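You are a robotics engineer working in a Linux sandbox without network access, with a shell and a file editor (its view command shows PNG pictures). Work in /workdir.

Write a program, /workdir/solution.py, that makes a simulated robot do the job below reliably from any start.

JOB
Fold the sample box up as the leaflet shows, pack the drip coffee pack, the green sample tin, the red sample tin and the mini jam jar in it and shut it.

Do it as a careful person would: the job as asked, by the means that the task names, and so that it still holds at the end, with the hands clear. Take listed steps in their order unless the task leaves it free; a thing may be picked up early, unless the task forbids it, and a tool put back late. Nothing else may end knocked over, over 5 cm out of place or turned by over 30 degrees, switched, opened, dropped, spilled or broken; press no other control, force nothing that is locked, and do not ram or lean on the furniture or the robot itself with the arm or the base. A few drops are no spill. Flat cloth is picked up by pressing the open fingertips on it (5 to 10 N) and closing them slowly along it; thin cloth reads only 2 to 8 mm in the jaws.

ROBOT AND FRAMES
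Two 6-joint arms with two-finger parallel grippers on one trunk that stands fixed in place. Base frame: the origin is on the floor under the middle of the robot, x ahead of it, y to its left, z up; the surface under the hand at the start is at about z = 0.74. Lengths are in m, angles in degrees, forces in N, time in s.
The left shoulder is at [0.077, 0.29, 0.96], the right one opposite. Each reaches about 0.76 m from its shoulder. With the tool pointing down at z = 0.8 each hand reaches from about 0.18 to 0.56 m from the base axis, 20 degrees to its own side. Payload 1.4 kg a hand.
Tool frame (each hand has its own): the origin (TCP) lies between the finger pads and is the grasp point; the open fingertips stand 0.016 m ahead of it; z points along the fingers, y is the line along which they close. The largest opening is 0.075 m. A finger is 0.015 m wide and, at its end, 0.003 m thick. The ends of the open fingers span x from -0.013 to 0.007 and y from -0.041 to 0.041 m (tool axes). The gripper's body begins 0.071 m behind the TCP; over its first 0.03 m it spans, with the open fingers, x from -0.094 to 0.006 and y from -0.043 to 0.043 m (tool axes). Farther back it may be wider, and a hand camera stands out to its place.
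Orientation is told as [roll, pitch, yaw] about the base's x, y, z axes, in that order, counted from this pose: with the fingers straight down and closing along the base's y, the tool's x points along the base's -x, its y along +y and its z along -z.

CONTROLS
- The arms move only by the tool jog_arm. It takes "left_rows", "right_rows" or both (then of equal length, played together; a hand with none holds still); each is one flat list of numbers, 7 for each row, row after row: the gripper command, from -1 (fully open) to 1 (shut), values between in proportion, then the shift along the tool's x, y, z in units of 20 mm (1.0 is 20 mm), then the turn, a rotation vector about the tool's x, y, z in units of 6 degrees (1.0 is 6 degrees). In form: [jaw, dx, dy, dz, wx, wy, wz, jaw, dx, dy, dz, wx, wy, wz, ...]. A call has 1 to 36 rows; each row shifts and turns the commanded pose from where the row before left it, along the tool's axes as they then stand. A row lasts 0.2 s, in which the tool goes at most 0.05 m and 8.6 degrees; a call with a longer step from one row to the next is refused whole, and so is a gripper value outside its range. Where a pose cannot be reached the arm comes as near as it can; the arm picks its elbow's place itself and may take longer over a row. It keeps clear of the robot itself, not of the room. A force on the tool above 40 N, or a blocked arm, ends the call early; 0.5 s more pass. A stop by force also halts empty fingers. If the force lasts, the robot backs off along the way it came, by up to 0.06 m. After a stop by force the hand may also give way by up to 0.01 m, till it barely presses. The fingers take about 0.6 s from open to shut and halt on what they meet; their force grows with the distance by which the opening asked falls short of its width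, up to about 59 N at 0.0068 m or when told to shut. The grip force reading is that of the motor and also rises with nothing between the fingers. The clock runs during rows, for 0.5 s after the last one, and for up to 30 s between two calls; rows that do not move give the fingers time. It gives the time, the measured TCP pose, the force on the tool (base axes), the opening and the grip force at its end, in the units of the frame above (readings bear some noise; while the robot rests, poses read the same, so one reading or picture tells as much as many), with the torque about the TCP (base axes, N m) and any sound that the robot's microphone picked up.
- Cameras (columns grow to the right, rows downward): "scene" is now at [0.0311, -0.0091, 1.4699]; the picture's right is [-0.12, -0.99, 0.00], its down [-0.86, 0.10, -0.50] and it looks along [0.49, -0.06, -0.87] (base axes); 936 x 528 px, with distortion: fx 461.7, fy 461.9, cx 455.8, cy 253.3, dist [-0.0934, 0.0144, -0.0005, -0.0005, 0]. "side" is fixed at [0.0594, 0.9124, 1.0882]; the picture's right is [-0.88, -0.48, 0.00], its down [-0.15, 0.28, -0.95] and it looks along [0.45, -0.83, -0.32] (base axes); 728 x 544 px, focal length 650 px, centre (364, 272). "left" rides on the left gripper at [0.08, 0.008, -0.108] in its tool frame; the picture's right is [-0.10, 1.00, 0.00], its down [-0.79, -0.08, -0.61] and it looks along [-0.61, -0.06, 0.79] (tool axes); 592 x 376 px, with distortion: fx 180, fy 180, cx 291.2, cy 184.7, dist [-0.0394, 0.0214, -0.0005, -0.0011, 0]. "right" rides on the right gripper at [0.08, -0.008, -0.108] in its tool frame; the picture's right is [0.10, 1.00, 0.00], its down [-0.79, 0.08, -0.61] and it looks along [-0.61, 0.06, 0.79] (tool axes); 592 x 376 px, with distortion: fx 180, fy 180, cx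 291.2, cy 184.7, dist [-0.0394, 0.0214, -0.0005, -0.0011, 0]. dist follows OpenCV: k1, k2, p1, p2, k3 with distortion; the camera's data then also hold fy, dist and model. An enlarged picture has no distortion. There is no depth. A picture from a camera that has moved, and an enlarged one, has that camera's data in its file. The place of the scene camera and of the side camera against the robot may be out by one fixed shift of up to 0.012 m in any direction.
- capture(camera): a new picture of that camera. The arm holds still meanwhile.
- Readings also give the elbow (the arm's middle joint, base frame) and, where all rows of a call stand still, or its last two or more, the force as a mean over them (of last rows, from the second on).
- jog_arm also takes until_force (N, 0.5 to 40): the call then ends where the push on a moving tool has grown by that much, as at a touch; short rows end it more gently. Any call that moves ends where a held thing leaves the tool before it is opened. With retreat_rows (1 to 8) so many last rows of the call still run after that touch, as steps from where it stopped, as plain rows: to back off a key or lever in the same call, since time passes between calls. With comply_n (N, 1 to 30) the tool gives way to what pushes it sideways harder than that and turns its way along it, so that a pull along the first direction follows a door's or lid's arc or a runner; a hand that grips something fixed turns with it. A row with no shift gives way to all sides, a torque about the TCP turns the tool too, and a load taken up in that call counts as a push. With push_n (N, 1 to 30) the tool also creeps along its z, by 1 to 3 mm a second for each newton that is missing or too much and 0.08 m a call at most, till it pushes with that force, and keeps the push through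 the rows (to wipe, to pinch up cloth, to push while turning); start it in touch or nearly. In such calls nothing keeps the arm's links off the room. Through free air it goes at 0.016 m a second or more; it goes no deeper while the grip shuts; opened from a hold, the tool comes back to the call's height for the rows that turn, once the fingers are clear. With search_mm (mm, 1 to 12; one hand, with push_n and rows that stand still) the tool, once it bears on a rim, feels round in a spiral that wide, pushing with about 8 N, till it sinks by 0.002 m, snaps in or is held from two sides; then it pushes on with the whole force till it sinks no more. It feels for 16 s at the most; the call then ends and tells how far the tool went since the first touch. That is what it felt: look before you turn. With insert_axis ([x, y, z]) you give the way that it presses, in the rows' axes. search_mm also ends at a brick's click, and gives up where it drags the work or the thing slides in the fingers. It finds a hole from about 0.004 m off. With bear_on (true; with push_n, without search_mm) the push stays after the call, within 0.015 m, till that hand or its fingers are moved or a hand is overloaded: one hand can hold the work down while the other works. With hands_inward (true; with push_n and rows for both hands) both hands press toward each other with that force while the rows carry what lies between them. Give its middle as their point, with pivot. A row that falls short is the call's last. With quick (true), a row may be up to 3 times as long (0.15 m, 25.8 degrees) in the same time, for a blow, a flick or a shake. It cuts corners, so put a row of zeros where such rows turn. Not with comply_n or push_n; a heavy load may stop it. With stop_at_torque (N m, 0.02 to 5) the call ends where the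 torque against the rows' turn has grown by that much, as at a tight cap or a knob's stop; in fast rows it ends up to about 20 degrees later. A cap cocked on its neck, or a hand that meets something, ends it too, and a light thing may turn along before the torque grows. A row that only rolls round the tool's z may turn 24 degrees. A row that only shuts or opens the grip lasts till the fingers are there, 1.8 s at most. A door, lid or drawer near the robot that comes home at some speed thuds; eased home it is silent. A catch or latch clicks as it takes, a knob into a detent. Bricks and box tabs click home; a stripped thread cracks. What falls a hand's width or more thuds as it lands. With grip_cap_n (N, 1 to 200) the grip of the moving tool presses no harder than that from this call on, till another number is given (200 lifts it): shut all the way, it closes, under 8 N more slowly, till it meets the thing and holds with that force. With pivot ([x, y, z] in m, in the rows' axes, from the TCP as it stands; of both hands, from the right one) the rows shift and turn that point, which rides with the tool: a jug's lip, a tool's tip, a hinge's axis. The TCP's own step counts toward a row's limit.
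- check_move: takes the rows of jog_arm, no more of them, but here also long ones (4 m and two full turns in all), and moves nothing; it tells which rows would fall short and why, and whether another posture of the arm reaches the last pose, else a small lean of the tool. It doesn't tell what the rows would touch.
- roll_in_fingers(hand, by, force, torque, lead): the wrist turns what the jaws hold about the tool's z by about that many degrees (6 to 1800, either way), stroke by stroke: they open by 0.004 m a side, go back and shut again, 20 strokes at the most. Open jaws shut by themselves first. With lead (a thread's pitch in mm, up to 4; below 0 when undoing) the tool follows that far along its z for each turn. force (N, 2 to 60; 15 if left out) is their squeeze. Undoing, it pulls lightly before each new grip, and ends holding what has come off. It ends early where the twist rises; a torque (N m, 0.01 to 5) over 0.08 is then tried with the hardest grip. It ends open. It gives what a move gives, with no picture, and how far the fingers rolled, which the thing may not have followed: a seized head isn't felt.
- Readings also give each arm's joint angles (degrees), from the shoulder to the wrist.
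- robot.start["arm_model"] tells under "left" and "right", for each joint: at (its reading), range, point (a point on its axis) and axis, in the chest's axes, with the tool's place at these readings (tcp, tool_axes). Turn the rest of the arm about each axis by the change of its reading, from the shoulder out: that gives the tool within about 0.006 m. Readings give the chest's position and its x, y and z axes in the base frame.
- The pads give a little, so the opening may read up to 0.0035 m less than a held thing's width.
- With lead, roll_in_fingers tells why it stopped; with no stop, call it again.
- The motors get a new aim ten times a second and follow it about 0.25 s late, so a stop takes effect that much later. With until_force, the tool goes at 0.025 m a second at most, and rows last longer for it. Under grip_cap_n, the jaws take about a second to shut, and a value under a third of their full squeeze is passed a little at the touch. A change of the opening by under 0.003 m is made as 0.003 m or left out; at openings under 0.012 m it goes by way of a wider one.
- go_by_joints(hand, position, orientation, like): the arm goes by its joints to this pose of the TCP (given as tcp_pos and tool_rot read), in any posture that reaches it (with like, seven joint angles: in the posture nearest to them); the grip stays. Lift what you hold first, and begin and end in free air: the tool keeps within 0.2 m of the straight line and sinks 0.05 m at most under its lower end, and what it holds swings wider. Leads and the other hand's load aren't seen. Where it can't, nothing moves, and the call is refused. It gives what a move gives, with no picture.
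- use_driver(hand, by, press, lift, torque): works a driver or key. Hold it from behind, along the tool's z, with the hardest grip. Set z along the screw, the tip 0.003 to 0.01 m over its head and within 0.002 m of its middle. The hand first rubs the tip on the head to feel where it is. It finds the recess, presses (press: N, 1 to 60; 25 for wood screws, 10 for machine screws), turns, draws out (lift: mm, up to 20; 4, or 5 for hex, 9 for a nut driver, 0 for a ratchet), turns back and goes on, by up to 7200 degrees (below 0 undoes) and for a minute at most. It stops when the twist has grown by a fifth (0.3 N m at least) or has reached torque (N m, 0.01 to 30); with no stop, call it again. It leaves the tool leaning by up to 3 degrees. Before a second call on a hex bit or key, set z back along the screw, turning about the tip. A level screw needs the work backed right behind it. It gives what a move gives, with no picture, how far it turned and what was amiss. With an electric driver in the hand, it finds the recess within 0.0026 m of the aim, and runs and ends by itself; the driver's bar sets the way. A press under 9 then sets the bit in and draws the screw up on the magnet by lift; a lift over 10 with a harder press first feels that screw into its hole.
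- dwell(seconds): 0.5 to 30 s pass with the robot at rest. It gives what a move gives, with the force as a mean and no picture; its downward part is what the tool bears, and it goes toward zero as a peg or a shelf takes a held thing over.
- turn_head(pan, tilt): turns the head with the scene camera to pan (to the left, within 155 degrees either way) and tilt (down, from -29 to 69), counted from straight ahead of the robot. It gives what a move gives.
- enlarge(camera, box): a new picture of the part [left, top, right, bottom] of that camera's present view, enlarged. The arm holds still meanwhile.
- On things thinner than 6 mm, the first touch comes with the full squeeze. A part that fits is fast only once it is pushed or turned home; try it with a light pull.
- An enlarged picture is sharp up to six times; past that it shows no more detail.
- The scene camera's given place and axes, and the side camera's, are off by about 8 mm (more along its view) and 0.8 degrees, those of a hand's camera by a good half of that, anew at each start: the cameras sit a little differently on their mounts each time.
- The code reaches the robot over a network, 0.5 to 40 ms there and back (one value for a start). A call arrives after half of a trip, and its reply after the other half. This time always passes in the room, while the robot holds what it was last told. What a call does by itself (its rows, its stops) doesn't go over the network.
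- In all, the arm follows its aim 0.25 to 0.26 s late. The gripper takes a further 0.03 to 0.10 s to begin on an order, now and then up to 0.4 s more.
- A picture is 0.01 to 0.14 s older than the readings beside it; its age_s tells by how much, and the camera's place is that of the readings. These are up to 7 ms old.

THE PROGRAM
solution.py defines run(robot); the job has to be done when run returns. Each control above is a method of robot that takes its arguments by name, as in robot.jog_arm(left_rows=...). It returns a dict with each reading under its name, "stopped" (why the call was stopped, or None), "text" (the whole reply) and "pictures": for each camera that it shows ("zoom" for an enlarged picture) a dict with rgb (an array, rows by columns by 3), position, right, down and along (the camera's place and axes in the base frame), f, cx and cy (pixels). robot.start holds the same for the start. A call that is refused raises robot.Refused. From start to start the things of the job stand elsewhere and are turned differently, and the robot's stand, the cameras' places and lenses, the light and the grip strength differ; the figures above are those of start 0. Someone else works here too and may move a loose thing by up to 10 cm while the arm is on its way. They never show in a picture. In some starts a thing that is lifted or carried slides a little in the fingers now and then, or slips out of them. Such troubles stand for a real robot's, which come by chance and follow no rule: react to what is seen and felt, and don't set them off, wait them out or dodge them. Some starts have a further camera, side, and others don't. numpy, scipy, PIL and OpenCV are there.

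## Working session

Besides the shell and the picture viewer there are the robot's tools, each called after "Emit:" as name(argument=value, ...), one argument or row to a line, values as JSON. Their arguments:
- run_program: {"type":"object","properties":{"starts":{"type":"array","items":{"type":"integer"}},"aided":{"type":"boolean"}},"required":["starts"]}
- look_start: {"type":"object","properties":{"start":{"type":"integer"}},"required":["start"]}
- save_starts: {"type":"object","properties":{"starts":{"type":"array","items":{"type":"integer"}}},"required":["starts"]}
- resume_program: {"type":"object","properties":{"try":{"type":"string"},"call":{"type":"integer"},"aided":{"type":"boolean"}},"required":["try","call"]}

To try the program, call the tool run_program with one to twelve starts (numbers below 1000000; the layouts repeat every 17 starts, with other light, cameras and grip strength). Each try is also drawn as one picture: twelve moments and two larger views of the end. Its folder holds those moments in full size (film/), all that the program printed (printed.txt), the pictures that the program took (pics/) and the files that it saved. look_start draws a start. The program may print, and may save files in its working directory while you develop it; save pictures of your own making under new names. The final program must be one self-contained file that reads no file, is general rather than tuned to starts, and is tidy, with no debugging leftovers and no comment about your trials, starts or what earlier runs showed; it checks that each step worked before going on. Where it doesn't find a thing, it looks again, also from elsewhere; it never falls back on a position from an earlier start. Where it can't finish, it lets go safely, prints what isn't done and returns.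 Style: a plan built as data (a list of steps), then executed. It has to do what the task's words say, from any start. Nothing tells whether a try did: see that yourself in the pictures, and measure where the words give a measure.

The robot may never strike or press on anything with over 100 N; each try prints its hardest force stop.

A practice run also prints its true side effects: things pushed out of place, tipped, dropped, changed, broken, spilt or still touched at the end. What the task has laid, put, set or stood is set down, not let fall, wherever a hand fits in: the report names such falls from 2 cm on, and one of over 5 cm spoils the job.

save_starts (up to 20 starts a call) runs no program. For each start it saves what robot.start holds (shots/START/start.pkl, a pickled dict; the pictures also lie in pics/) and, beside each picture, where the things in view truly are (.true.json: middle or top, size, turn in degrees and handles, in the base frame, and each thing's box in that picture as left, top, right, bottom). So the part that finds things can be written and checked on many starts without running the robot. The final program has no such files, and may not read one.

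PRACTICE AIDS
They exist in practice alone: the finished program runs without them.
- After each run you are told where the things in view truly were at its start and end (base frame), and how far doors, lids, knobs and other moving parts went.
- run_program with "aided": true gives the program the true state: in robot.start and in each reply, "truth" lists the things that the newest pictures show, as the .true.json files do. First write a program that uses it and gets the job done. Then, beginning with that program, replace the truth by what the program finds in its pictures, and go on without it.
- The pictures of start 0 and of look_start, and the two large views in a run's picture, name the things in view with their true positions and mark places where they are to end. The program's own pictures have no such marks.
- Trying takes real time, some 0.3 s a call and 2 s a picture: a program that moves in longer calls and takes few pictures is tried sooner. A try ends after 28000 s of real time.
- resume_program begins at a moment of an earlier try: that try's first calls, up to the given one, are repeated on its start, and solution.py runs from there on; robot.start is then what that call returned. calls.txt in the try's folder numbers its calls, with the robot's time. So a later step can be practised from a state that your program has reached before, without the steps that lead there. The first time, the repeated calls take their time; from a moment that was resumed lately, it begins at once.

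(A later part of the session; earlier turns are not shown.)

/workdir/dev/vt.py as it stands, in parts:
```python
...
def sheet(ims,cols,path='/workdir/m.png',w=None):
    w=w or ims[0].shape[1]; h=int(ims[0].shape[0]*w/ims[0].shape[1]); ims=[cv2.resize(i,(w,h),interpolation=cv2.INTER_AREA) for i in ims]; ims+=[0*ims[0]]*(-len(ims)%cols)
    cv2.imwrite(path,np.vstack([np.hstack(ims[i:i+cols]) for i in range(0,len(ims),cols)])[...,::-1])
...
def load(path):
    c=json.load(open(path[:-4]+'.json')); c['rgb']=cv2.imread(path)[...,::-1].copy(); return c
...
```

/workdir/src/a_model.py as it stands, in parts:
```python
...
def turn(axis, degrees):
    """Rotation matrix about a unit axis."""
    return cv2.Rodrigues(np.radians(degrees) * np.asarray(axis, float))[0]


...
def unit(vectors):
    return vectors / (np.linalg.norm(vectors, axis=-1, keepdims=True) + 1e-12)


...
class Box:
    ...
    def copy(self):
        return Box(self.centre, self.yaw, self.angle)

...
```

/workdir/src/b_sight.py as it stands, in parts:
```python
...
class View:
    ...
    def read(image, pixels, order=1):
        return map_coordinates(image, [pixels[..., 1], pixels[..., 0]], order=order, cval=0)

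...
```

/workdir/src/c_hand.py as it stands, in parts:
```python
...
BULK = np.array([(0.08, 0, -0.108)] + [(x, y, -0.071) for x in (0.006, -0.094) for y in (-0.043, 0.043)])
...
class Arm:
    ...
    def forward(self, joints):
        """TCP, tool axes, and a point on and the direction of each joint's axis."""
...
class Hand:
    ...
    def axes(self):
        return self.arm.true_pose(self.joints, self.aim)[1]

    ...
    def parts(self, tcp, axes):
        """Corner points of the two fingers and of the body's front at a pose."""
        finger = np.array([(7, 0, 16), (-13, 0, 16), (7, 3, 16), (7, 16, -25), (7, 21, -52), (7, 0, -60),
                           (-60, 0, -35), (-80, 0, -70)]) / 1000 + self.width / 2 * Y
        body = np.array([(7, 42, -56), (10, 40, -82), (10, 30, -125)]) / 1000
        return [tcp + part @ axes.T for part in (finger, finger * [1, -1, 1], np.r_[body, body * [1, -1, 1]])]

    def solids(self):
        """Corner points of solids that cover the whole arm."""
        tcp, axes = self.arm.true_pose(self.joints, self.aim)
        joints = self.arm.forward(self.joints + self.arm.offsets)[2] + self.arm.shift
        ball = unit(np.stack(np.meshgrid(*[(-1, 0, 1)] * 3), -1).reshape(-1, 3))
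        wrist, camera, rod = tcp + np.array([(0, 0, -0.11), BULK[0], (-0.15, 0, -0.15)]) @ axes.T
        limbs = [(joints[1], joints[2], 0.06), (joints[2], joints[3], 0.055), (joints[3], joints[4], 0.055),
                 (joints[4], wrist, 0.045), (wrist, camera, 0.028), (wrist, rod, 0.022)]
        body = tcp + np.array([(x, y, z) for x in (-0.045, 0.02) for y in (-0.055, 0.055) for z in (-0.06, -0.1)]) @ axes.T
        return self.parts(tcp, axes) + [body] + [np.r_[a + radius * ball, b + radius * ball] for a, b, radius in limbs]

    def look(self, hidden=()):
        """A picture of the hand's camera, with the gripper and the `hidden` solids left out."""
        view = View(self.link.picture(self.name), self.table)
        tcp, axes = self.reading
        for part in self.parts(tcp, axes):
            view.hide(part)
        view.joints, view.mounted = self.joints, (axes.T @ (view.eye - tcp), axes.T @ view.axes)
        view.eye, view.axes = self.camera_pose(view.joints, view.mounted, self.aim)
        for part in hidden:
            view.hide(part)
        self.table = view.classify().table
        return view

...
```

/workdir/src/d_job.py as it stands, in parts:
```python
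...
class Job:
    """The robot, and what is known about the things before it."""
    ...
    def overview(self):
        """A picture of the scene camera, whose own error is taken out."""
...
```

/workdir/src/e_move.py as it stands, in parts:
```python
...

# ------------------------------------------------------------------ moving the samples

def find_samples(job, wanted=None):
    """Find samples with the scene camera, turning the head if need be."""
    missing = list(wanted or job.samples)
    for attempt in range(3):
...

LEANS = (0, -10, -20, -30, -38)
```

```bash
cd /workdir; cat dev/ops1.py; cat dev/vt.py; cat dev/logs.sh dev/last.sh dev/build.sh
```

```text
PAN={'R':((0.0865,0),(1,0),0.0505,1),'L':((-0.0865,0),(-1,0),0.0505,-1),'RW':((0.0815,0.218),(1,0),0.0427,1),'LW':((-0.0815,0.218),(-1,0),0.0427,-1),'Fl':((0,0.2778),(0,1),0.0417,1),'I':((0,-0.1294),(0,-1),0.054,-1),'F':((0,-0.079),(0,-1),0.052,-1)}
class Hinge:
    def __init__(s,b,name,along=0.):
        c,Rb=b.box(); o,u,s.L,s.f=PAN[name]; s.u=Rb@np.r_[u,0]; s.v=np.cross(s.u,Z); s.o=c+Rb@(np.r_[o,0]+along*np.abs([u[1],u[0],0])); s.name=name; s.lean={'L':-15,'F':-15,'I':-11}.get(name,0)
    def at(s,u,z): return s.o+u*s.u+z*Z
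    def vec(s,u,z): return u*s.u+z*Z
    def rot(s,phi): return rotm(s.v,phi)@np.c_[np.cross(s.f*s.u,-Z),s.f*s.u,-Z]@rotm(Y,s.lean)
    def of(s,p): return 1000*np.array([s.u,Z])@(p-s.o)
def angle(b,name): return b.ang('T')+b.ang('I') if name=='I' else b.ang(name)
def span(L,d,t,phi):
    if t-phi<90: return L*cs(t-phi)[0]+d*cs(phi)[0]+0.0015
    return (d*cs(t)[1]+0.0015)/cs(t-phi)[1]
def stroke(b,name,along=0,h='left',N=22,phi1=40,hold=0,tmax=138):
    H=Hinge(b,name,along); f=H.f; L=H.L; top=0.0015; t=angle(b,name); c,s=cs(t); names=('T','I','F') if name=='I' else (name,)
    def rep(tag): print(f'{b.last["time_s"]:.0f}',tag,H.of(b.tip(h,-f)),H.of(b.tip(h,f)),round(b.last[h+'_wrist_force'][2]),round(b.w(h)*1000,1),b.last[h+'_grasp_force'],b.st(*names))
    phi0=np.interp(t,[7,8,35,70],[-2.3,-0.5,1,12]); d=min(0.045,(OPEN-0.0045-L*cs(t-phi0)[0])/cs(phi0)[0]); cap=12
    R=H.rot(phi0); mid=H.at(-d+(0.0375 if phi0<-2 else 0),0); b.trim[h]*=0
    if np.linalg.norm(b.tip(h,-f)-H.at(-d,0.012))>0.04: b.go(**{h:[W(b.tip(h,-f)*[1,1,0]+Z*0.82,b.pose(h)[1],OPEN,-f),W(H.at(-d,0.075),R,OPEN,-f)]})
    if b.lost[h]: b.jump(h,W(H.at(-d,0.02),R,OPEN,-f))
    b.go(**{h:[W(H.at(-d,0.009),R,OPEN,-f)]}); b.settle(h)
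    b.go(**{h:[W(H.at(-d,top),R,OPEN,-f,-7*Z,fp=H.at(0.0375-d,0),n=2),W(H.at(-d,top),R,OPEN,-f,-(N+2)*Z,fp=mid,n=3)]}); b.trim[h]*=0; rep(f'{name} press {d*1000:.0f}')
    P=b.tip(h,-f); d=min(d+0.002,-H.of(P)[0]/1000); w=span(L,d,t,phi0); hh=L*cs(t-phi0)[1]-d*cs(phi0)[1]
    b.go(**{h:[W(P,R,w,-f,-(N+2)*Z,fp=mid,jaw=1-2*(w-0.006)/OPEN,n=4)]},rest=3,grip_cap_n=cap); rep(f'shut {w*1000:.0f}'); ws=[]
    for phi in phi0+(phi1-phi0)*np.array([.06,.17,.3,.43,.56,.68,.79,.88,.95,.985,1]):
        t=max(t,min(135,phi+np.degrees(np.arcsin(min(1,(d*cs(phi)[1]+hh)/L))))); t=min(t,phi+75); w=span(L,d,t,phi)
        ws.append(W(P,H.rot(phi),w,-f,-N*Z,jaw=1-2*max(w-0.007,span(L,d,tmax,phi))/OPEN))
        if tmax<130 and t>tmax-8: break
    ok=b.go(**{h:ws},step=0.02,turn=8,grip_cap_n=cap); rep(f'roll {t:.0f} {w*1000:.0f}')
    if tmax<130:
        w=span(L,d,tmax,phi); ok=b.go(**{h:[W(P,H.rot(phi),w,-f,-N*Z,n=3)]},step=0.02,turn=8,grip_cap_n=18,rest=2); rep(f'set {w*1000:.0f} {phi:.0f}')
    elif ok and t-phi>42:
        ws=[]
        for t in np.linspace(t,138,6)[1:]:
            w=span(L,d,t,phi); ws.append(W(P,H.rot(phi),w,-f,-N*Z,jaw=1-2*max(0.013,w-0.007)/OPEN))
        ok=b.go(**{h:ws},step=0.02,turn=8,grip_cap_n=18,rest=2); rep(f'close {w*1000:.0f}')
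        if hold and angle(b,name)>122: b.note(b.r.dwell(seconds=hold)); rep('held')
    w=b.w(h); P=b.tip(h,-f); back=max(phi0,4)
    b.go(**{h:[W(P,H.rot(phi-(phi-back)*k/8),w+(OPEN-w)*k/4,-f,-N*Z*0.6) for k in range(1,5)]+[W(P,H.rot(back),OPEN,-f,-8*Z),W(P,H.rot(back),OPEN,-f),W(P+0.008*Z,H.rot(back),OPEN,-f)]},step=0.02); rep('off')
def fold(b,name,goal,along=0,**kw):
    for k in range(5):
        if angle(b,name)>=goal: break
        stroke(b,name,along,**kw)
def drag(b,h,pos,goal,yaw,N=8):
    c,Rb=b.box(); R=Rb@rpy(0,0,-90); P=c+Rb@np.r_[pos,0.0015]; b.trim[h]*=0
    b.go(**{h:[W(P+0.06*Z,R),W(P+0.008*Z,R),W(P,R,F=-N*Z,n=3)]}); b.cap(h)
    for k in range(3):
        c,Rb=b.box(); P=b.tip(h); R=b.pose(h)[1]; Q=rotm(Z,yaw)@Rb.T; P1=np.r_[goal,0.7415]+Q@(P-c); dv=P1-P; dist=np.linalg.norm(dv)
        print('drag',b.st('F'))
        if dist<0.006: break
        R=rpy(0,0,torpy(R)[2]); F=-N*Z+0.5*N*dv/dist
        b.go(**{h:[W(P,R,F=F),W(P1,Q@R,F=F,n=5),W(P1,Q@R,F=-N*Z)]},step=0.015)
    P=b.tip(h); b.go(**{h:[W(P,R),W(P+0.07*Z,R)]}); print('dragged',b.st('F'))
def hold(b,h,pos,R,N=18,w=0.05):
    c,Rb=b.box(); P=c+Rb@np.r_[pos,0.0015]; R=Rb@R; b.trim[h]*=0
    if b.lost[h] or Rot.from_matrix(R.T@b.pose(h)[1]).magnitude()>1: b.jump(h,W(P+0.1*Z,R,w))
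    b.go(**{h:[W(P+0.07*Z,R,w),W(P+0.01*Z,R,w),W(P,R,w,0,-4*Z,n=2)]}); P=b.tip(h)
    b.go(**{h:[W(P,R,w,0,-N*Z)]},step=0.015); print('hold',(P-c)*1000,b.last[h+'_wrist_force'])
    return lambda: b.go(**{h:[W(P,R,w),W(P+0.07*Z,R,w)]})
def ear(b,name,far=0.014,r=0.034,w=0.045):
    c,Rb=b.box(); s=1 if name[0]=='R' else -1; e=1 if name[1]=='B' else -1; h='left' if e>0 else 'right'
    o=c+Rb@[s*0.0865,e*0.076,0]; u=Rb@[0,e,0]; n=Rb@[-s,0,0]; R=Rb@rpy(0,-30*(e<0),90); f=-np.sign(R[:,1]@n); R=rotm(np.cross(n,Z),6)@R; lead=0.0065 if e>0 else 0.016
    def at(U,N,FU=0,FN=0,z=0.01): return W(o+(U+lead)*u+N*n+z*Z,R,w,f,FU*u+FN*n)
    def rep(tag): print(f'{b.last["time_s"]:.0f}',tag,1000*np.array([u,n,Z])@(b.tip(h,f)-o-lead*u),b.st(name,name[0]))
    b.trim[h]*=0
    if b.lost[h] or Rot.from_matrix(R.T@b.pose(h)[1]).magnitude()>1: b.jump(h,at(r,-0.022,z=0.09))
    b.go(**{h:[at(r,-0.022,z=0.07),at(r,-0.02,z=0.013)]}); b.settle(h,0.004); rep('near'); b.trim[h]*=0
    b.go(**{h:[at(r,-0.005)]+[at(r*cs(t)[0],r*cs(t)[1],-2.2*cs(t)[1],2.2*cs(t)[0]) for t in range(15,91,15)]},step=0.02); rep(90)
    b.go(**{h:[at(-0.006,r,-2.2),at(-far,r-0.001,-2.4)]},step=0.02,rest=2); rep(120)
    b.go(**{h:[at(-0.002,r,-1.2),at(0.012,r,-0.5),at(0.026,r-0.004),at(0.028,r-0.004,z=0.07)]},step=0.025); rep('off')
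def park(b,h):
    rise(b,h,0.87); b.jump(h,W((0.27,0.44 if h=='left' else -0.2,0.92),rpy(0,0,0)))
def rise(b,h,z=0.83,w=None): b.go(**{h:[W(b.tip(h)*[1,1,0]+Z*z,b.pose(h)[1],b.w(h) if w is None else w)]})
def clamp(b,h='left',y=0.03,N=17):
    c,Rb=b.box(); R=Rb@rotm(Y,2)@rpy(0,-15,-90); b.trim[h]*=0; at=lambda x,z:c+Rb@[x,y,z]
    b.jump(h,W(at(-0.095,0.09),R,0.05)); b.go(**{h:[W(at(-0.093,0.012),R,0.05)]}); b.settle(h,0.003); b.trim[h]*=0
    b.go(**{h:[W(at(-0.09,0.009),R,0.03),W(at(-0.087,0.008),R,0.012),W(at(-0.0865,0.007),R,0.,n=5)]},grip_cap_n=20); print('clamp',Rb.T@(b.tip(h)-c)*1000,b.w(h),b.st('L','LFe'))
    P=b.tip(h); P[2]=0.743; b.go(**{h:[W(P,R,0,0,-N*Z)]},step=0.015); print('clamp',Rb.T@(b.tip(h)-c)*1000,torpy(Rb.T@b.pose(h)[1]),b.last[h+'_wrist_force'],b.st('L','LFe'))
def heard(b): return [l for l in b.last['text'].split('\n') if 'heard' in l]
class Front:
    def __init__(s,b,h='right'):
        s.b=b; s.h=h; s.H=Hinge(b,'F',-0.04); s.H.lean=-28
    def rep(s,w=None):
        b,h,H,f=s.b,s.h,s.H,s.H.f
        print(f'{b.last["time_s"]:.0f}',getattr(w,'tag',w),H.of(b.tip(h,-f)).round(),H.of(b.tip(h,f)).round(),(H.of(b.tip(h,b.way[h].f))-H.of(b.way[h].tip)).round(),round(b.w(h)*1000),round(b.last[h+'_grasp_force']),b.st('F','T','I','L','R','LFe','RFe')[18:],H.of(H.o+getattr(w,'off',0)).round(),*heard(b))
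    def one(s,t,a,r,psi,Fn,w=0,Ft=0):
        V=lambda d:np.array(cs(d)); H=s.H
        p=0.0504*V(t)+0.0066*V(t+min(90,max(a/2,a-18)))+r*V(t+a)-0.003*V(t+a+90)
        x=W(H.at(*p),H.rot(-psi),w,-H.f,H.vec(*(Fn*V(t+a+90)+Ft*V(t+a)))); x.tag=f'{t},{a:.0f}'; return x
    def under(s):
        b,h,H=s.b,s.h,s.H; a0=angle(b,'I'); e=0.057+0.0505*cs(a0)[0]; R=H.rot(-48); z=max(0.003,0.0505*cs(a0)[1]-0.012)
        b.jump(h,W(H.at(e+0.025,0.06),R,0.004))
        b.go(**{h:[W(H.at(e+0.02,0.03),R,0),W(H.at(e+0.005,z),R,0)]}); b.settle(h,0.003); s.rep('near'); b.trim[h]*=0
        b.go(**{h:[W(H.at(e-0.008,z),R,0)]},step=0.01); s.rep('touch')
    def crease(s):
        H=s.H; R=H.rot(-48)
        s.b.go(**{s.h:[W(H.at(0.088,0.016),R,0,0,H.vec(-2,3)),W(H.at(0.076,0.028),R,0,0,H.vec(-4,4)),W(H.at(0.066,0.034),R,0,0,H.vec(-5,3))]},step=0.01); s.rep('creased')
    def leave(s):
        H=s.H; R=H.rot(-48); s.b.go(**{s.h:[W(H.at(0.1,0.02),R,0),W(H.at(0.135,0.02),R,0),W(H.at(0.135,0.09),R,0)]}); s.rep('left')
    def sweep(s):
        b,h=s.b,s.h
        s.off=b.track(h,[s.one(*v) for v in [(10,52,.038,48,3),(22,56,.039,48,3.8,0.015),(35,65,.04,48,4,0.04),(46,72,.041,54,4,0.045)]],rep=s.rep,most=0.03)
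    def two(s,t,a,r,Fz,gap=0):
        V=lambda d:np.array(cs(d)); H=s.H; psi=90-t
        p=0.0504*V(t)+0.0066*V(t+min(90,a-18))+r*V(t+a)-0.003*V(t+a+90); w=(V(t-90)@-p)+0.0015+gap
        x=W(H.at(*p),H.rot(-psi),w,-H.f,H.vec(0,-Fz)); x.tag=f'{t},{a} w{w*1000:.0f}'; return x
    def pair(s,t,a,r,sF,Fn,M=0.28,lean=-28):
        V=lambda d:np.array(cs(d)); cr=lambda a,b:a[0]*b[1]-a[1]*b[0]; H=s.H; H.lean=lean
        p=0.0504*V(t)+0.0066*V(t+min(90,a-max(a/6,a/4-6)))+r*V(t+a)-0.002*V(t+a+90); q=sF*V(t)-0.004*V(t+90); d=q-p; psi=-np.degrees(np.arctan2(d[1],d[0]))
        F1=Fn*V(t+a+90); F2=max(0,M-cr(p,F1))/sF*V(t+90)
        x=W(H.at(*q),H.rot(-psi),np.hypot(*d),H.f,H.vec(*(F1+F2)),T=np.cross(H.vec(*-d),H.vec(*F1))); x.tag=f'{t},{a} psi{psi:.0f} w{np.hypot(*d)*1000:.0f}'; return x
    def capture(s):
        b,h=s.b,s.h
        off=b.track(h,[s.pair(*v) for v in [(55,72,.041,.043,3.5,.24),(65,62,.041,.043,2.5,.24),(74,56,.042,.042,2,.24),(80,58,.042,.041,2.3,.24)]],rep=s.rep,off=s.off,tol=0.003,most=0.02,tries=2,grip_cap_n=200)
        off=b.track(h,[s.pair(*v) for v in [(80,74,.042,.04,4.5,.2,-25),(80,88,.037,.04,7,.17,-20),(81,97,.028,.043,10,.17,-15)]],rep=s.rep,off=off,tol=0.004,most=0.012,tries=1)
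        b.track(h,[s.two(*v) for v in [(83,106,.02,14),(85,118,.016,17),(86,132,.015,17),(88,146,.017,14),(89,160,.021,10),(90,174,.03,6)]],rep=s.rep,off=off*0.5,tol=0.004,most=0.008,tries=1,grip_cap_n=200)
        b.zoom('side',b.box()[0]-0.05*Y,0.12)
    def latch(s):
        b,h,H=s.b,s.h,s.H; H.lean=-15; f=H.f
        def at(z,psi,w,n=1,Fz=0): return W(H.at(0.003,z),H.rot(-psi),w,f,H.vec(0,-Fz),n=n)
        b.go(**{h:[at(0.022,0,0.032,3)]}); s.rep('open')
        b.go(**{h:[at(0.006,0,0.032,3)]}); s.rep('down')
        b.go(**{h:[at(0.006,0,0.02,3),at(0.006,0,0.014,2),at(0.006,0,0.006,3)]},grip_cap_n=20,rest=3); s.rep('shut')
        for psi in (6,12,0,-8):
            if heard(b): break
            b.go(**{h:[at(0.006,psi,0.006,3)]},grip_cap_n=20,rest=3); s.rep(f'roll {psi}')
        b.go(**{h:[at(0.006,0,0.03,3)]}); s.rep('open')
class Lid:
    def __init__(s,b):
        s.b=b; c,Rb=b.box(); s.o=c+Rb@[0,0.079,0]; s.u=Rb@Y; s.v=np.cross(s.u,Z); s.Rb=Rb; s.c=c
    def at(s,u,z,x=0): return s.o+u*s.u+z*Z+x*s.v
    def vec(s,u,z): return u*s.u+z*Z
    def of(s,p): return (1000*np.array([s.u,Z])@(p-s.o)).round()
    def rot(s,phi,lean=0): return rotm(s.v,phi)@s.Rb@rpy(0,lean,0)
    def rep(s,w=None):
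        b=s.b; h='left'
        print(f'{b.last["time_s"]:.0f}',getattr(w,'tag',w),s.of(b.tip(h,1)),s.of(b.tip(h,-1)),s.of(b.tip(h,b.way[h].f))-s.of(b.way[h].tip),round(b.w(h)*1000),b.st('B','Lid','Fl','LW','RW','LBe','RBe','L','R')[4:],*heard(b))
    def hold(s):
        b=s.b; H=Hinge(b,'F',-0.0); H.lean=-12; at=lambda z,w,n=1,Fz=0:W(H.at(-0.003,z),H.rot(0),w,0,-Fz*Z,n=n)
        b.jump('right',at(0.1,0.04)); b.go(right=[at(0.07,0.04),at(0.012,0.04)]); b.settle('right',0.004)
        b.go(right=[at(0.012,0.014,2),at(0.012,0,3)],grip_cap_n=20,rest=5); b.go(right=[at(0.012,0,2,4)]); print('held',b.w('right'),b.st('F'))
        return lambda:b.go(right=[at(0.012,0.03,3),at(0.09,0.03)])
    def lift(s,t0=0,top=62):
        b=s.b; h='left'; V=lambda d:np.array(cs(d)); ph=b.ang('Fl')
        def w(t,z,o,n=1,F=0):
            x=W(s.at(*(np.interp(t,[0,30,80],[0.199,0.197,0.19])*V(t)+z*V(t+ph))),s.rot(max(-25,t+ph-90),-min(28,12+t*0.3)),o,0,s.vec(*(F*V(t+90))),n=n); x.tag=t; return x
        b.jump(h,w(t0,0.09,0.04)); b.go(left=[w(t0,0.06,0.04),w(t0,0.026,0.03)]); b.settle(h,0.004)
        b.go(left=[w(t0,0.026,0.012,2),w(t0,0.026,0,3)],grip_cap_n=12,rest=5); s.rep('pinched')
        for t in np.linspace(t0,top,6)[1:].round(): b.go(left=[w(t,0.026,0,F=1.2)],rest=0); s.rep(t)
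        b.note(b.r.dwell(seconds=3)); b.cap('scene'); s.rep('held')
        b.go(left=[w(t-12,0.026,0),w(t-24,0.026,0),w(t-32,0.026,0),w(t-32,0.026,0.06,3),w(t-36,0.06,0.06),w(t-36,0.09,0.06)]); s.rep('off')
    def push(s,way):
        b=s.b; h='left'; V=lambda d:np.array(cs(d))
        def w(B,L,r,psi,F=1.5,gap=0,lean=-28):
            x=W(s.at(*(0.0505*V(B)+r*V(B+L)-(0.003+gap)*V(B+L+90))),s.rot(psi,lean),0,0,s.vec(*(F*V(B+L+90)))); x.tag=f'{B},{L}'; return x
        return w
def set_ear(b,name,hold=5):
    c,Rb=b.box(); s=1 if name[0]=='R' else -1; h='left'
    o=c+Rb@[s*0.0865,0.076,0]; u=Rb@Y; n=Rb@[-s,0,0]; R=Rb@rotm(X,-16)@rpy(0,0,90); f=np.sign(R[:,1]@n)
    def at(U,N,w,FU=0,z=0.014,n_=1,jaw=None): return W(o+U*u+N*n+z*Z,R,w,f,FU*u,n=n_,jaw=jaw)
    def rep(tag): print(f'{b.last["time_s"]:.0f}',tag,1000*np.array([u,n,Z])@(b.tip(h,f)-o),round(b.w(h)*1000),b.last[h+'_grasp_force'],b.st(name,name[0]))
    b.trim[h]*=0
    if b.lost[h] or Rot.from_matrix(R.T@b.pose(h)[1]).magnitude()>1: b.jump(h,at(0.036,0.03,0.05,z=0.11))
    b.go(**{h:[at(0.036,0.03,0.05,z=0.09),at(0.036,0.03,0.05)]}); b.settle(h,0.004); rep('near'); b.trim[h]*=0
    b.go(**{h:[at(0.01,0.03,0.05,-2),at(-0.02,0.03,0.05,-2.5)]},step=0.02); rep('swept')
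    b.go(**{h:[at(-0.02,0.028,0.034,-2,n_=2),at(-0.02,0.012,0.014,-1,n_=3)]},grip_cap_n=10,rest=4); rep('pinched')
    b.note(b.r.dwell(seconds=hold)); rep('held')
    b.go(**{h:[at(-0.02,0.03,0.05,n_=3),at(0.02,0.03,0.05),at(0.022,0.03,0.05,z=0.09)]}); rep('off'); b.cap(h); rep('off')

def pack(b,p,yaw,width,goal,gyaw,cap,h='right',lean=-20):
    c,Rb=b.box(); R=rpy(0,lean,yaw); R1=Rb@rpy(0,lean,gyaw); z=0.751; back=lambda R:(R[:,2]*[1,1,0])*0.008
    P=np.r_[p[:2],z]+back(R); G=c+Rb@np.r_[goal,0]; G=np.r_[G[:2],z+0.003]+back(R1); o=min(OPEN,width+0.025)
    b.jump(h,W(P+0.08*Z,R,o)); b.go(**{h:[W(P+0.05*Z,R,o)]}); b.settle(h,0.003); b.go(**{h:[W(P,R,o)]}); b.settle(h,0.003)
    b.go(**{h:[W(P,R,width,n=3,jaw=1)]},grip_cap_n=cap,rest=6); print('grip',b.w(h),b.last[h+'_grasp_force'],(b.tip(h)-P)*1000); b.trim[h]*=0
    b.go(**{h:[W(P+0.085*Z,R,width,jaw=1),W(G+0.08*Z,R1,width,jaw=1),W(G+0.06*Z,R1,width,jaw=1)]}); b.settle(h,0.002)
    b.go(**{h:[W(G+0.01*Z,R1,width,jaw=1)]},step=0.015); b.settle(h,0.002)
    b.go(**{h:[W(G,R1,width,0,-4*Z,jaw=1,n=3)]}); print('down',(b.tip(h)-G)*1000,b.w(h))
    b.go(**{h:[W(G,R1,width+0.007,n=4),W(G+0.02*Z,R1,width+0.007,n=3),W(G+0.07*Z,R1,width+0.007)]},step=0.02); b.cap(h)
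def carry(b,goal,yaw,h='right'):
    for k in range(2):
        c,Rb=b.box(); P=b.tip(h); R=b.pose(h)[1]; Q=rotm(Z,yaw)@Rb.T
        b.go(**{h:[W(np.r_[goal,0.7415]+Q@(P-c),Q@R,0,0,-2*Z,n=6)]},step=0.015,turn=3); print('carry',b.st('F'))
import pickle,json,glob,sys,time
for f in ('a_model','b_sight','b_things'): exec(open(f'/workdir/src/{f}.py').read())
np.set_printoptions(precision=1,suppress=True,linewidth=200)
def draw(view,box,k=1):
    im=view.rgb.astype(np.uint8).copy(); im[view.free==0]//=2
    im=cv2.resize(im,None,fx=k,fy=k); e=Edges(view,box)
    if len(e.index):
        off,found,known=e.match(2)
        for p,f,o in zip(e.pixel,found,e.outer): cv2.circle(im,tuple(((p+.5)*k*4-2).round().astype(int).tolist()),4,((0,255,0) if o else (0,255,255)) if f else (255,0,0),-1,shift=2)
    return im
def classes(view): return (np.stack([view.card*255,view.card*140+view.bare*90,view.bare*200],-1)).astype(np.uint8)
def sheet(ims,cols,path='/workdir/m.png',w=None):
    w=w or ims[0].shape[1]; h=int(ims[0].shape[0]*w/ims[0].shape[1]); ims=[cv2.resize(i,(w,h),interpolation=cv2.INTER_AREA) for i in ims]; ims+=[0*ims[0]]*(-len(ims)%cols)
    cv2.imwrite(path,np.vstack([np.hstack(ims[i:i+cols]) for i in range(0,len(ims),cols)])[...,::-1])
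def things(i):
    T={}
    for f in glob.glob(f'/workdir/shots/{i}/pics/*.true.json'):
        for t in json.load(open(f))['things']: T[t['name'],tuple(t.get('centre',()))]=t
    return list(T.values())
exec(open('/workdir/src/c_hand.py').read())
SH={'left side':'left wall','right side':'right wall','lid flap':'flap','left lid wing':'left wing','right lid wing':'right wing'}
def truth_box(truth):
    t=truth['sample box']; b=Box(t['centre'],t['yaw'])
    for k,v in truth.items():
        if 'now' in v: b.angle[SH.get(k,k)]=v['now']
    return b
def load(path):
    c=json.load(open(path[:-4]+'.json')); c['rgb']=cv2.imread(path)[...,::-1].copy(); return c
def views(run):
    out=[]
    with open(f'{run}/views.pkl','rb') as f:
        while True:
            try: r=pickle.load(f)
            except EOFError: break
            r['pic']['rgb']=cv2.imdecode(r['pic']['rgb'],1); out.append(r)
    return out
def draw_sample(im,view,s,k=1):
    p=view.project(s.solid(s.yaw)+s.place); h=cv2.convexHull((((p+.5)*k-.5)*4).round().astype(np.int32)); cv2.polylines(im,[h],True,(255,255,0),1,cv2.LINE_AA,shift=2)
exec(open('/workdir/src/d_job.py').read())
def _live(o,link):
    if isinstance(o,(list,tuple)): return type(o)(_live(v,link) for v in o)
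    if isinstance(o,dict) and '__class__' in o:
        x=object.__new__(globals()[o['__class__']]); vars(x).update({k:_live(v,link) for k,v in o.items() if k!='__class__'})
        if o['__class__']=='Hand': x.link=link
        if o['__class__']=='Sample': x.tint=[s for s in samples() if s.name==x.name][0].tint
        return x
    if isinstance(o,dict): return {k:_live(v,link) for k,v in o.items()}
    return o
def revive(r):
    """job and view of a saved picture"""
    J=object.__new__(Job); J.link=object.__new__(Link); J.link.state=r['job'][1]; J.link.picture=lambda c:r['pic']
    vars(J).update(_live(r['job'][0],J.link)); J.hands=[J.left,J.right]
    return J,(J.overview() if r['camera']=='scene' else J.look(getattr(J,r['camera'])))
def last(n=1): return sorted(glob.glob('/workdir/runs/*'))[-n]
# logs of the newest batch
n=$(ls /workdir/runs | tail -1 | cut -d_ -f1); for d in /workdir/runs/${n}_*; do echo "#### $(basename $d)"; cat $d/log.txt | grep -v "${2:-zzzz}" | cut -c1-${1:-150}; done
d=$(ls -d /workdir/runs/* | tail -1); echo $d; cat $d/log.txt | cut -c1-${1:-200}
cd /workdir; cat src/*.py dev/tail.py /tmp/body.py > solution.py; python3 -m py_compile solution.py
```

```bash
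cd /workdir; python3 - <<'E'
import re
s=open('src/c_hand.py').read()
a=s.index('        joints = self.arm.forward(self.joints + self.arm.offsets)[2] + self.arm.shift')
b=s.index('    def look(self, hidden=()):')
s=s[:a]+'''        _, _, joints, spindles = self.arm.forward(self.joints + self.arm.offsets)
        _, shoulder, elbow, pitch, yaw, _ = joints + self.arm.shift
        crook = elbow + 0.28 * turn(spindles[2], 45) @ (pitch - elbow)
        wrist, camera = tcp + np.array([(0, 0, -0.11), BULK[0]]) @ axes.T
        limbs = [(shoulder, elbow, 0.05), (elbow, crook, 0.05), (crook, pitch, 0.04), (pitch, yaw, 0.055),
                 (yaw, wrist, 0.045), (wrist, camera, 0.022)]
        ball = unit(np.stack(np.meshgrid(*[(-1, 0, 1)] * 3), -1).reshape(-1, 3))
        rail = np.stack(np.meshgrid((-0.045, 0.02), (-0.066, 0.066), (-0.06, -0.1)), -1).reshape(-1, 3)
        return self.parts(tcp, axes) + [tcp + rail @ axes.T] + [np.r_[a + r * ball, b + r * ball] for a, b, r in limbs]

'''+s[b:]
open('src/c_hand.py','w').write(s)
E
cat > /tmp/t.py <<'E'
exec(open('/workdir/dev/vt.py').read())
ims=[]
for i in (0,3):
    st=pickle.load(open(f'/workdir/shots/{i}/start.pkl','rb'))
    class R: start=st
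    J=Job(R); J.link.picture=lambda c:st['pictures'][c]
    v=J.overview(); im=v.rgb.astype(np.uint8).copy(); im[v.free==0]=im[v.free==0]//2+np.uint8([100,0,0]); ims.append(im)
sheet(ims,2,w=700)
E
python3 /tmp/t.py
```

```text
(no output)
```

View /workdir/m.png

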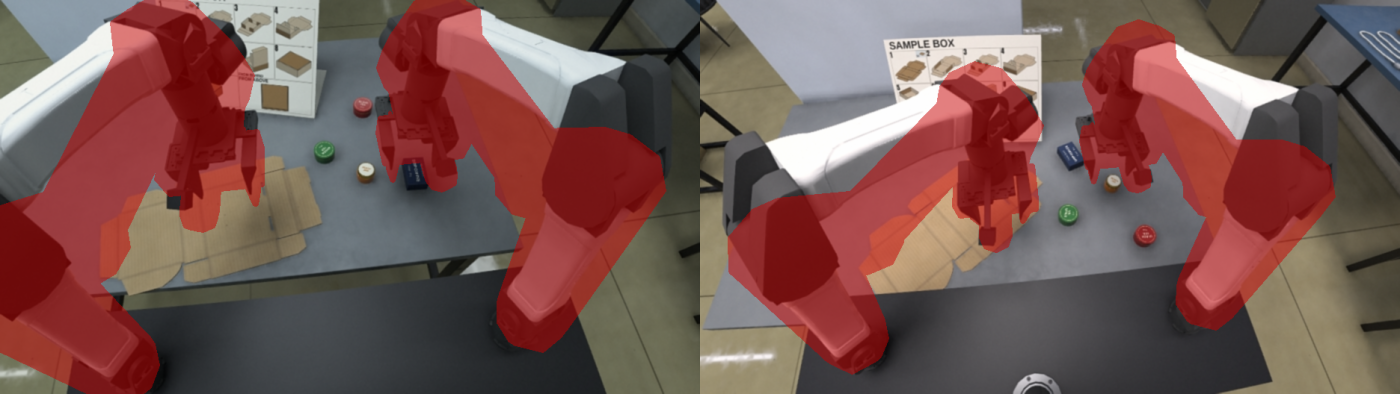

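```bash
cd /workdir; sed -i 's/crook = elbow + 0.28 \* turn(spindles\[2\], 45)/crook = elbow + 0.3 * turn(spindles[2], -60)/' src/c_hand.py; python3 /tmp/t.py
```

```text
(no output)
```

View /workdir/m.png

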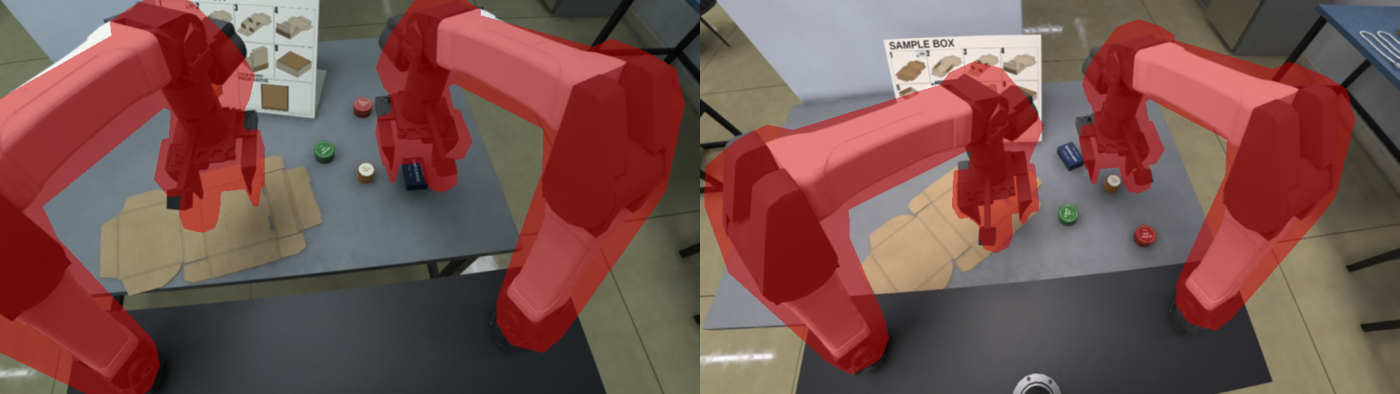

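```bash
cd /workdir; python3 - <<'E'
s=open('src/e_move.py').read()
s=s.replace('\n\nLEANS = (0, -10, -20, -30, -38)\n','').replace('\n\nLEANS = (0, -10, -20, -30, -38)','')
s=s.replace('''# ------------------------------------------------------------------ moving the samples
''','''# ------------------------------------------------------------------ moving the samples

LEANS = (0, -10, -20, -30, -38)     # of the hand as it takes a sample

''')
open('src/e_move.py','w').write(s.rstrip('\n')+'\n')
E
cat /tmp/body.py; python3 dev/dry.py 0 3 7 11 2>&1 | tail -30; sh dev/build.sh; ls shots
```

```text
def run(robot): dev_run(robot)
0 [0.401 0.161] 0 [ 0.34 -0.24] [ 0.44 -0.26] [ 0.55 -0.33] [ 0.54 -0.24]
  t=372
3 [0.401 0.161] 0 [ 0.34 -0.24] [ 0.53 -0.26] [ 0.267 -0.307] [ 0.428 -0.258]
  t=339
7 [0.401 0.161] 0 [ 0.54 -0.24] [ 0.44 -0.26] [ 0.34 -0.24] [ 0.54 -0.33]
  t=375
11 [0.401 0.161] 0 [ 0.55 -0.32] [ 0.4  -0.26] [ 0.51 -0.24] [ 0.29 -0.24]
  t=373
0
1
10
11
12
13
14
15
16
2
3
4
5
6
7
8
9
```

```bash
cd /workdir; for r in 067 068 069; do d=$(ls -d runs/${r}_*); echo "### $d"; sed -n '/^def run/,$p' $d/solution.py; cat $d/log.txt | cut -c1-170; done
```

```text
### runs/067_start12
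def run(robot):
    b=Rig(robot,'/workdir/runs/021_start12/cal.pkl')
    s=Front(b); h,H=s.h,s.H; H.lean=-15; f=H.f
    def at(z,psi,w,n=1,Fz=0): return W(H.at(0.003,z),H.rot(-psi),w,f,H.vec(0,-Fz),n=n)
    b.go(**{h:[at(0.008,-4,0.03,3)]}); s.rep('open')
    for cap in (20,30,45):
        b.go(**{h:[at(0.008,-4,0.014,2),at(0.008,-4,0.0,3)]},grip_cap_n=cap,rest=4); s.rep(f'shut {cap}')
        if heard(b): break
    b.go(**{h:[at(0.008,-4,0.03,3)]}); s.rep('open')
    b.cap('right')
resumed /workdir/runs/066_start12/rec.pkl (0.0, 8)
297 open [-26.   7.] [4. 9.] [1. 1.] 30 0  t0 L=88 R=88 LFe=90 RFe=90 F=90 T=70 I=109 [0. 0.]
299 shut 20 [-7.  8.] [2. 9.] [-1.  1.] 9 31  t0 L=88 R=88 LFe=90 RFe=90 F=90 T=70 I=110 [0. 0.]
301 shut 30 [-8.  9.] [1. 9.] [-2.  1.] 9 34  t0 L=88 R=88 LFe=90 RFe=90 F=90 T=68 I=112 [0. 0.]
304 shut 45 [-8.  9.] [1. 9.] [-2.  1.] 9 42  t0 L=88 R=88 LFe=90 RFe=90 F=90 T=68 I=112 [0. 0.]
305 open [-28.  12.] [ 2. 13.] [-1.  5.] 30 1  t0 L=88 R=88 LFe=90 RFe=90 F=88 T=69 I=89 [0. 0.]
### runs/068_start12
def run(robot):
    b=Rig(robot,'/workdir/runs/021_start12/cal.pkl')
    s=Front(b); h,H=s.h,s.H; H.lean=-15; f=H.f
    def at(z,psi,w,n=1,Fz=0): return W(H.at(0.003,z),H.rot(-psi),w,f,H.vec(0,-Fz),n=n)
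    def rep(t): s.rep(t); print('     ',[round(b.ang(k),1) for k in ('F','T','I')],b.last[h+'_wrist_force'])
    b.go(**{h:[at(0.014,-4,0.03,3)]}); rep('open')
    for cap in (5,):
        b.go(**{h:[at(0.014,-4,0.014,2),at(0.014,-4,0.0,3)]},grip_cap_n=cap,rest=8); rep(f'shut {cap}')
    b.note(b.r.dwell(seconds=3)); rep('dwell')
    for cap in (9,14):
        if heard(b): break
        b.go(**{h:[at(0.014,-4,0.0,3)]},grip_cap_n=cap,rest=4); rep(f'shut {cap}')
    for Fz in (5,10,15):
        if heard(b): break
        b.go(**{h:[at(0.012,-4,0.0,3,Fz)]},grip_cap_n=cap,rest=4); rep(f'down {Fz}')
    b.go(**{h:[at(0.012,-4,0.0,3,0)]},grip_cap_n=5,rest=8); rep(f'light')
    b.note(b.r.dwell(seconds=3)); rep('dwell')
    b.go(**{h:[at(0.008,-4,0.013,3)]}); rep('open')
    b.go(**{h:[at(0.008,-4,0.03,3)]}); rep('open')
resumed /workdir/runs/067_start12/rec.pkl (0.0, 0)
297 open [-26.  14.] [ 4. 15.] [1. 1.] 30 0  t0 L=88 R=88 LFe=90 RFe=90 F=90 T=70 I=109 [0. 0.]
      [89.8, 69.5, 109.1] [-5.1, -7.2, 0.6]
300 shut 5 [-7. 10.] [ 3. 10.] [-0. -4.] 10 10  t0 L=88 R=88 LFe=90 RFe=90 F=90 T=69 I=111 [0. 0.]
      [90.4, 69.3, 110.7] [0.4, 0.1, -0.9]
303 dwell [-7. 10.] [ 3. 10.] [-0. -4.] 10 9  t0 L=88 R=88 LFe=90 RFe=90 F=90 T=69 I=111 [0. 0.]
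      [90.4, 69.4, 110.6] [0.3, 1.3, -0.4]
305 shut 9 [-7. 10.] [ 3. 10.] [-0. -4.] 10 9  t0 L=88 R=88 LFe=90 RFe=90 F=90 T=70 I=110 [0. 0.]
      [90.4, 69.5, 110.5] [-1.1, 0.5, -0.4]
307 shut 14 [-7. 10.] [ 3. 10.] [-0. -4.] 10 10  t0 L=88 R=88 LFe=90 RFe=90 F=90 T=70 I=110 [0. 0.]
      [90.4, 69.5, 110.5] [-0.5, 0.9, 0.3]
309 down 5 [-8.  9.] [ 2. 10.] [-1. -2.] 10 11  t0 L=88 R=88 LFe=90 RFe=90 F=90 T=70 I=110 [0. 0.]
      [90.4, 69.7, 110.3] [1.3, 3.6, 4.8]
311 down 10 [-8.  9.] [ 1. 10.] [-2. -2.] 9 12  t0 L=88 R=88 LFe=90 RFe=90 F=90 T=70 I=110 [0. 0.]
      [90.4, 70.3, 109.8] [-2.1, -0.9, 7.7]
313 down 15 [-9.  9.] [1. 9.] [-2. -3.] 9 11  t0 L=88 R=88 LFe=90 RFe=90 F=90 T=73 I=107 [0. 0.]
      [90.4, 73.0, 107.2] [0.0, 0.1, 12.0]
316 light [-7.  9.] [3. 9.] [-0. -3.] 10 8  t0 L=89 R=89 LFe=90 RFe=90 F=90 T=76 I=104 [0. 0.]
      [90.4, 76.5, 103.8] [-2.5, -4.1, 0.3]
319 dwell [-7.  9.] [ 3. 10.] [-0. -2.] 10 7  t0 L=89 R=89 LFe=90 RFe=90 F=90 T=76 I=104 [0. 0.]
      [90.4, 76.5, 103.8] [-2.1, -2.7, 0.3]
321 open [-10.   9.] [ 2. 10.] [-1.  2.] 13 0  t0 L=89 R=89 LFe=90 RFe=90 F=90 T=78 I=101 [0. 0.]
      [89.6, 77.7, 101.2] [-2.1, -3.3, 0.9]
322 open [-27.   7.] [3. 9.] [-0.  1.] 30 0  t0 L=89 R=89 LFe=90 RFe=90 F=90 T=78 I=101 [0. 0.]
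      [89.6, 77.7, 101.2] [-1.2, -2.4, -0.2]
### runs/069_start12
def run(robot):
    b=Rig(robot,'/workdir/runs/021_start12/cal.pkl')
    s=Front(b); h,H=s.h,s.H; H.lean=-15; f=H.f
    def at(z,psi,w,n=1,Fz=0): return W(H.at(0.003,z),H.rot(-psi),w,f,H.vec(0,-Fz),n=n)
    def rep(t): s.rep(t); print('     ',[round(b.ang(k),1) for k in ('F','T','I')],b.last[h+'_wrist_force'])
    for cap in (5,12,20):
        b.go(**{h:[at(0.026,-2,0.025,3)]}); rep('open')
        b.go(**{h:[at(0.026,-2,0.014,2),at(0.026,-2,0.0,3)]},grip_cap_n=cap,rest=8); rep(f'shut {cap}')
        for z in (0.02,0.012,0.004):
            b.go(**{h:[at(z,-2,0.0,4,min(30,1.8*b.last[h+'_grasp_force']))]},grip_cap_n=cap,rest=2); rep(f'down {z}')
            if heard(b): break
        if heard(b): break
        b.go(**{h:[at(0.006,-2,0.0,3)]},grip_cap_n=cap); rep('relax')
    b.go(**{h:[at(0.008,-4,0.03,3)]}); rep('open')
resumed /workdir/runs/068_start12/rec.pkl (0.0, 12)
323 open [-22.  23.] [ 2. 24.] [-1. -2.] 24 0  t0 L=89 R=89 LFe=90 RFe=90 F=90 T=78 I=101 [0. 0.]
      [89.6, 77.8, 101.2] [1.0, 2.5, -0.2]
326 shut 5 [-8. 23.] [ 1. 24.] [-2. -2.] 9 10  t0 L=89 R=89 LFe=90 RFe=90 F=90 T=77 I=103 [0. 0.]
      [90.1, 77.2, 103.1] [1.1, 0.6, -0.9]
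   !! click, click
329 down 0.02 [-10.   9.] [-0.  9.] [ -3. -11.] 10 6  t0 L=89 R=89 LFe=90 RFe=90 F=90 T=80 I=100 [0. 0.] heard: click, click
      [90.0, 80.2, 100.2] [0.1, 0.6, 10.7]
330 open [-20.   8.] [ 9. 10.] [6. 2.] 30 0  t0 L=89 R=89 LFe=90 RFe=90 F=90 T=80 I=100 [0. 0.]
      [89.5, 79.6, 99.5] [-3.3, -4.8, 0.0]
```

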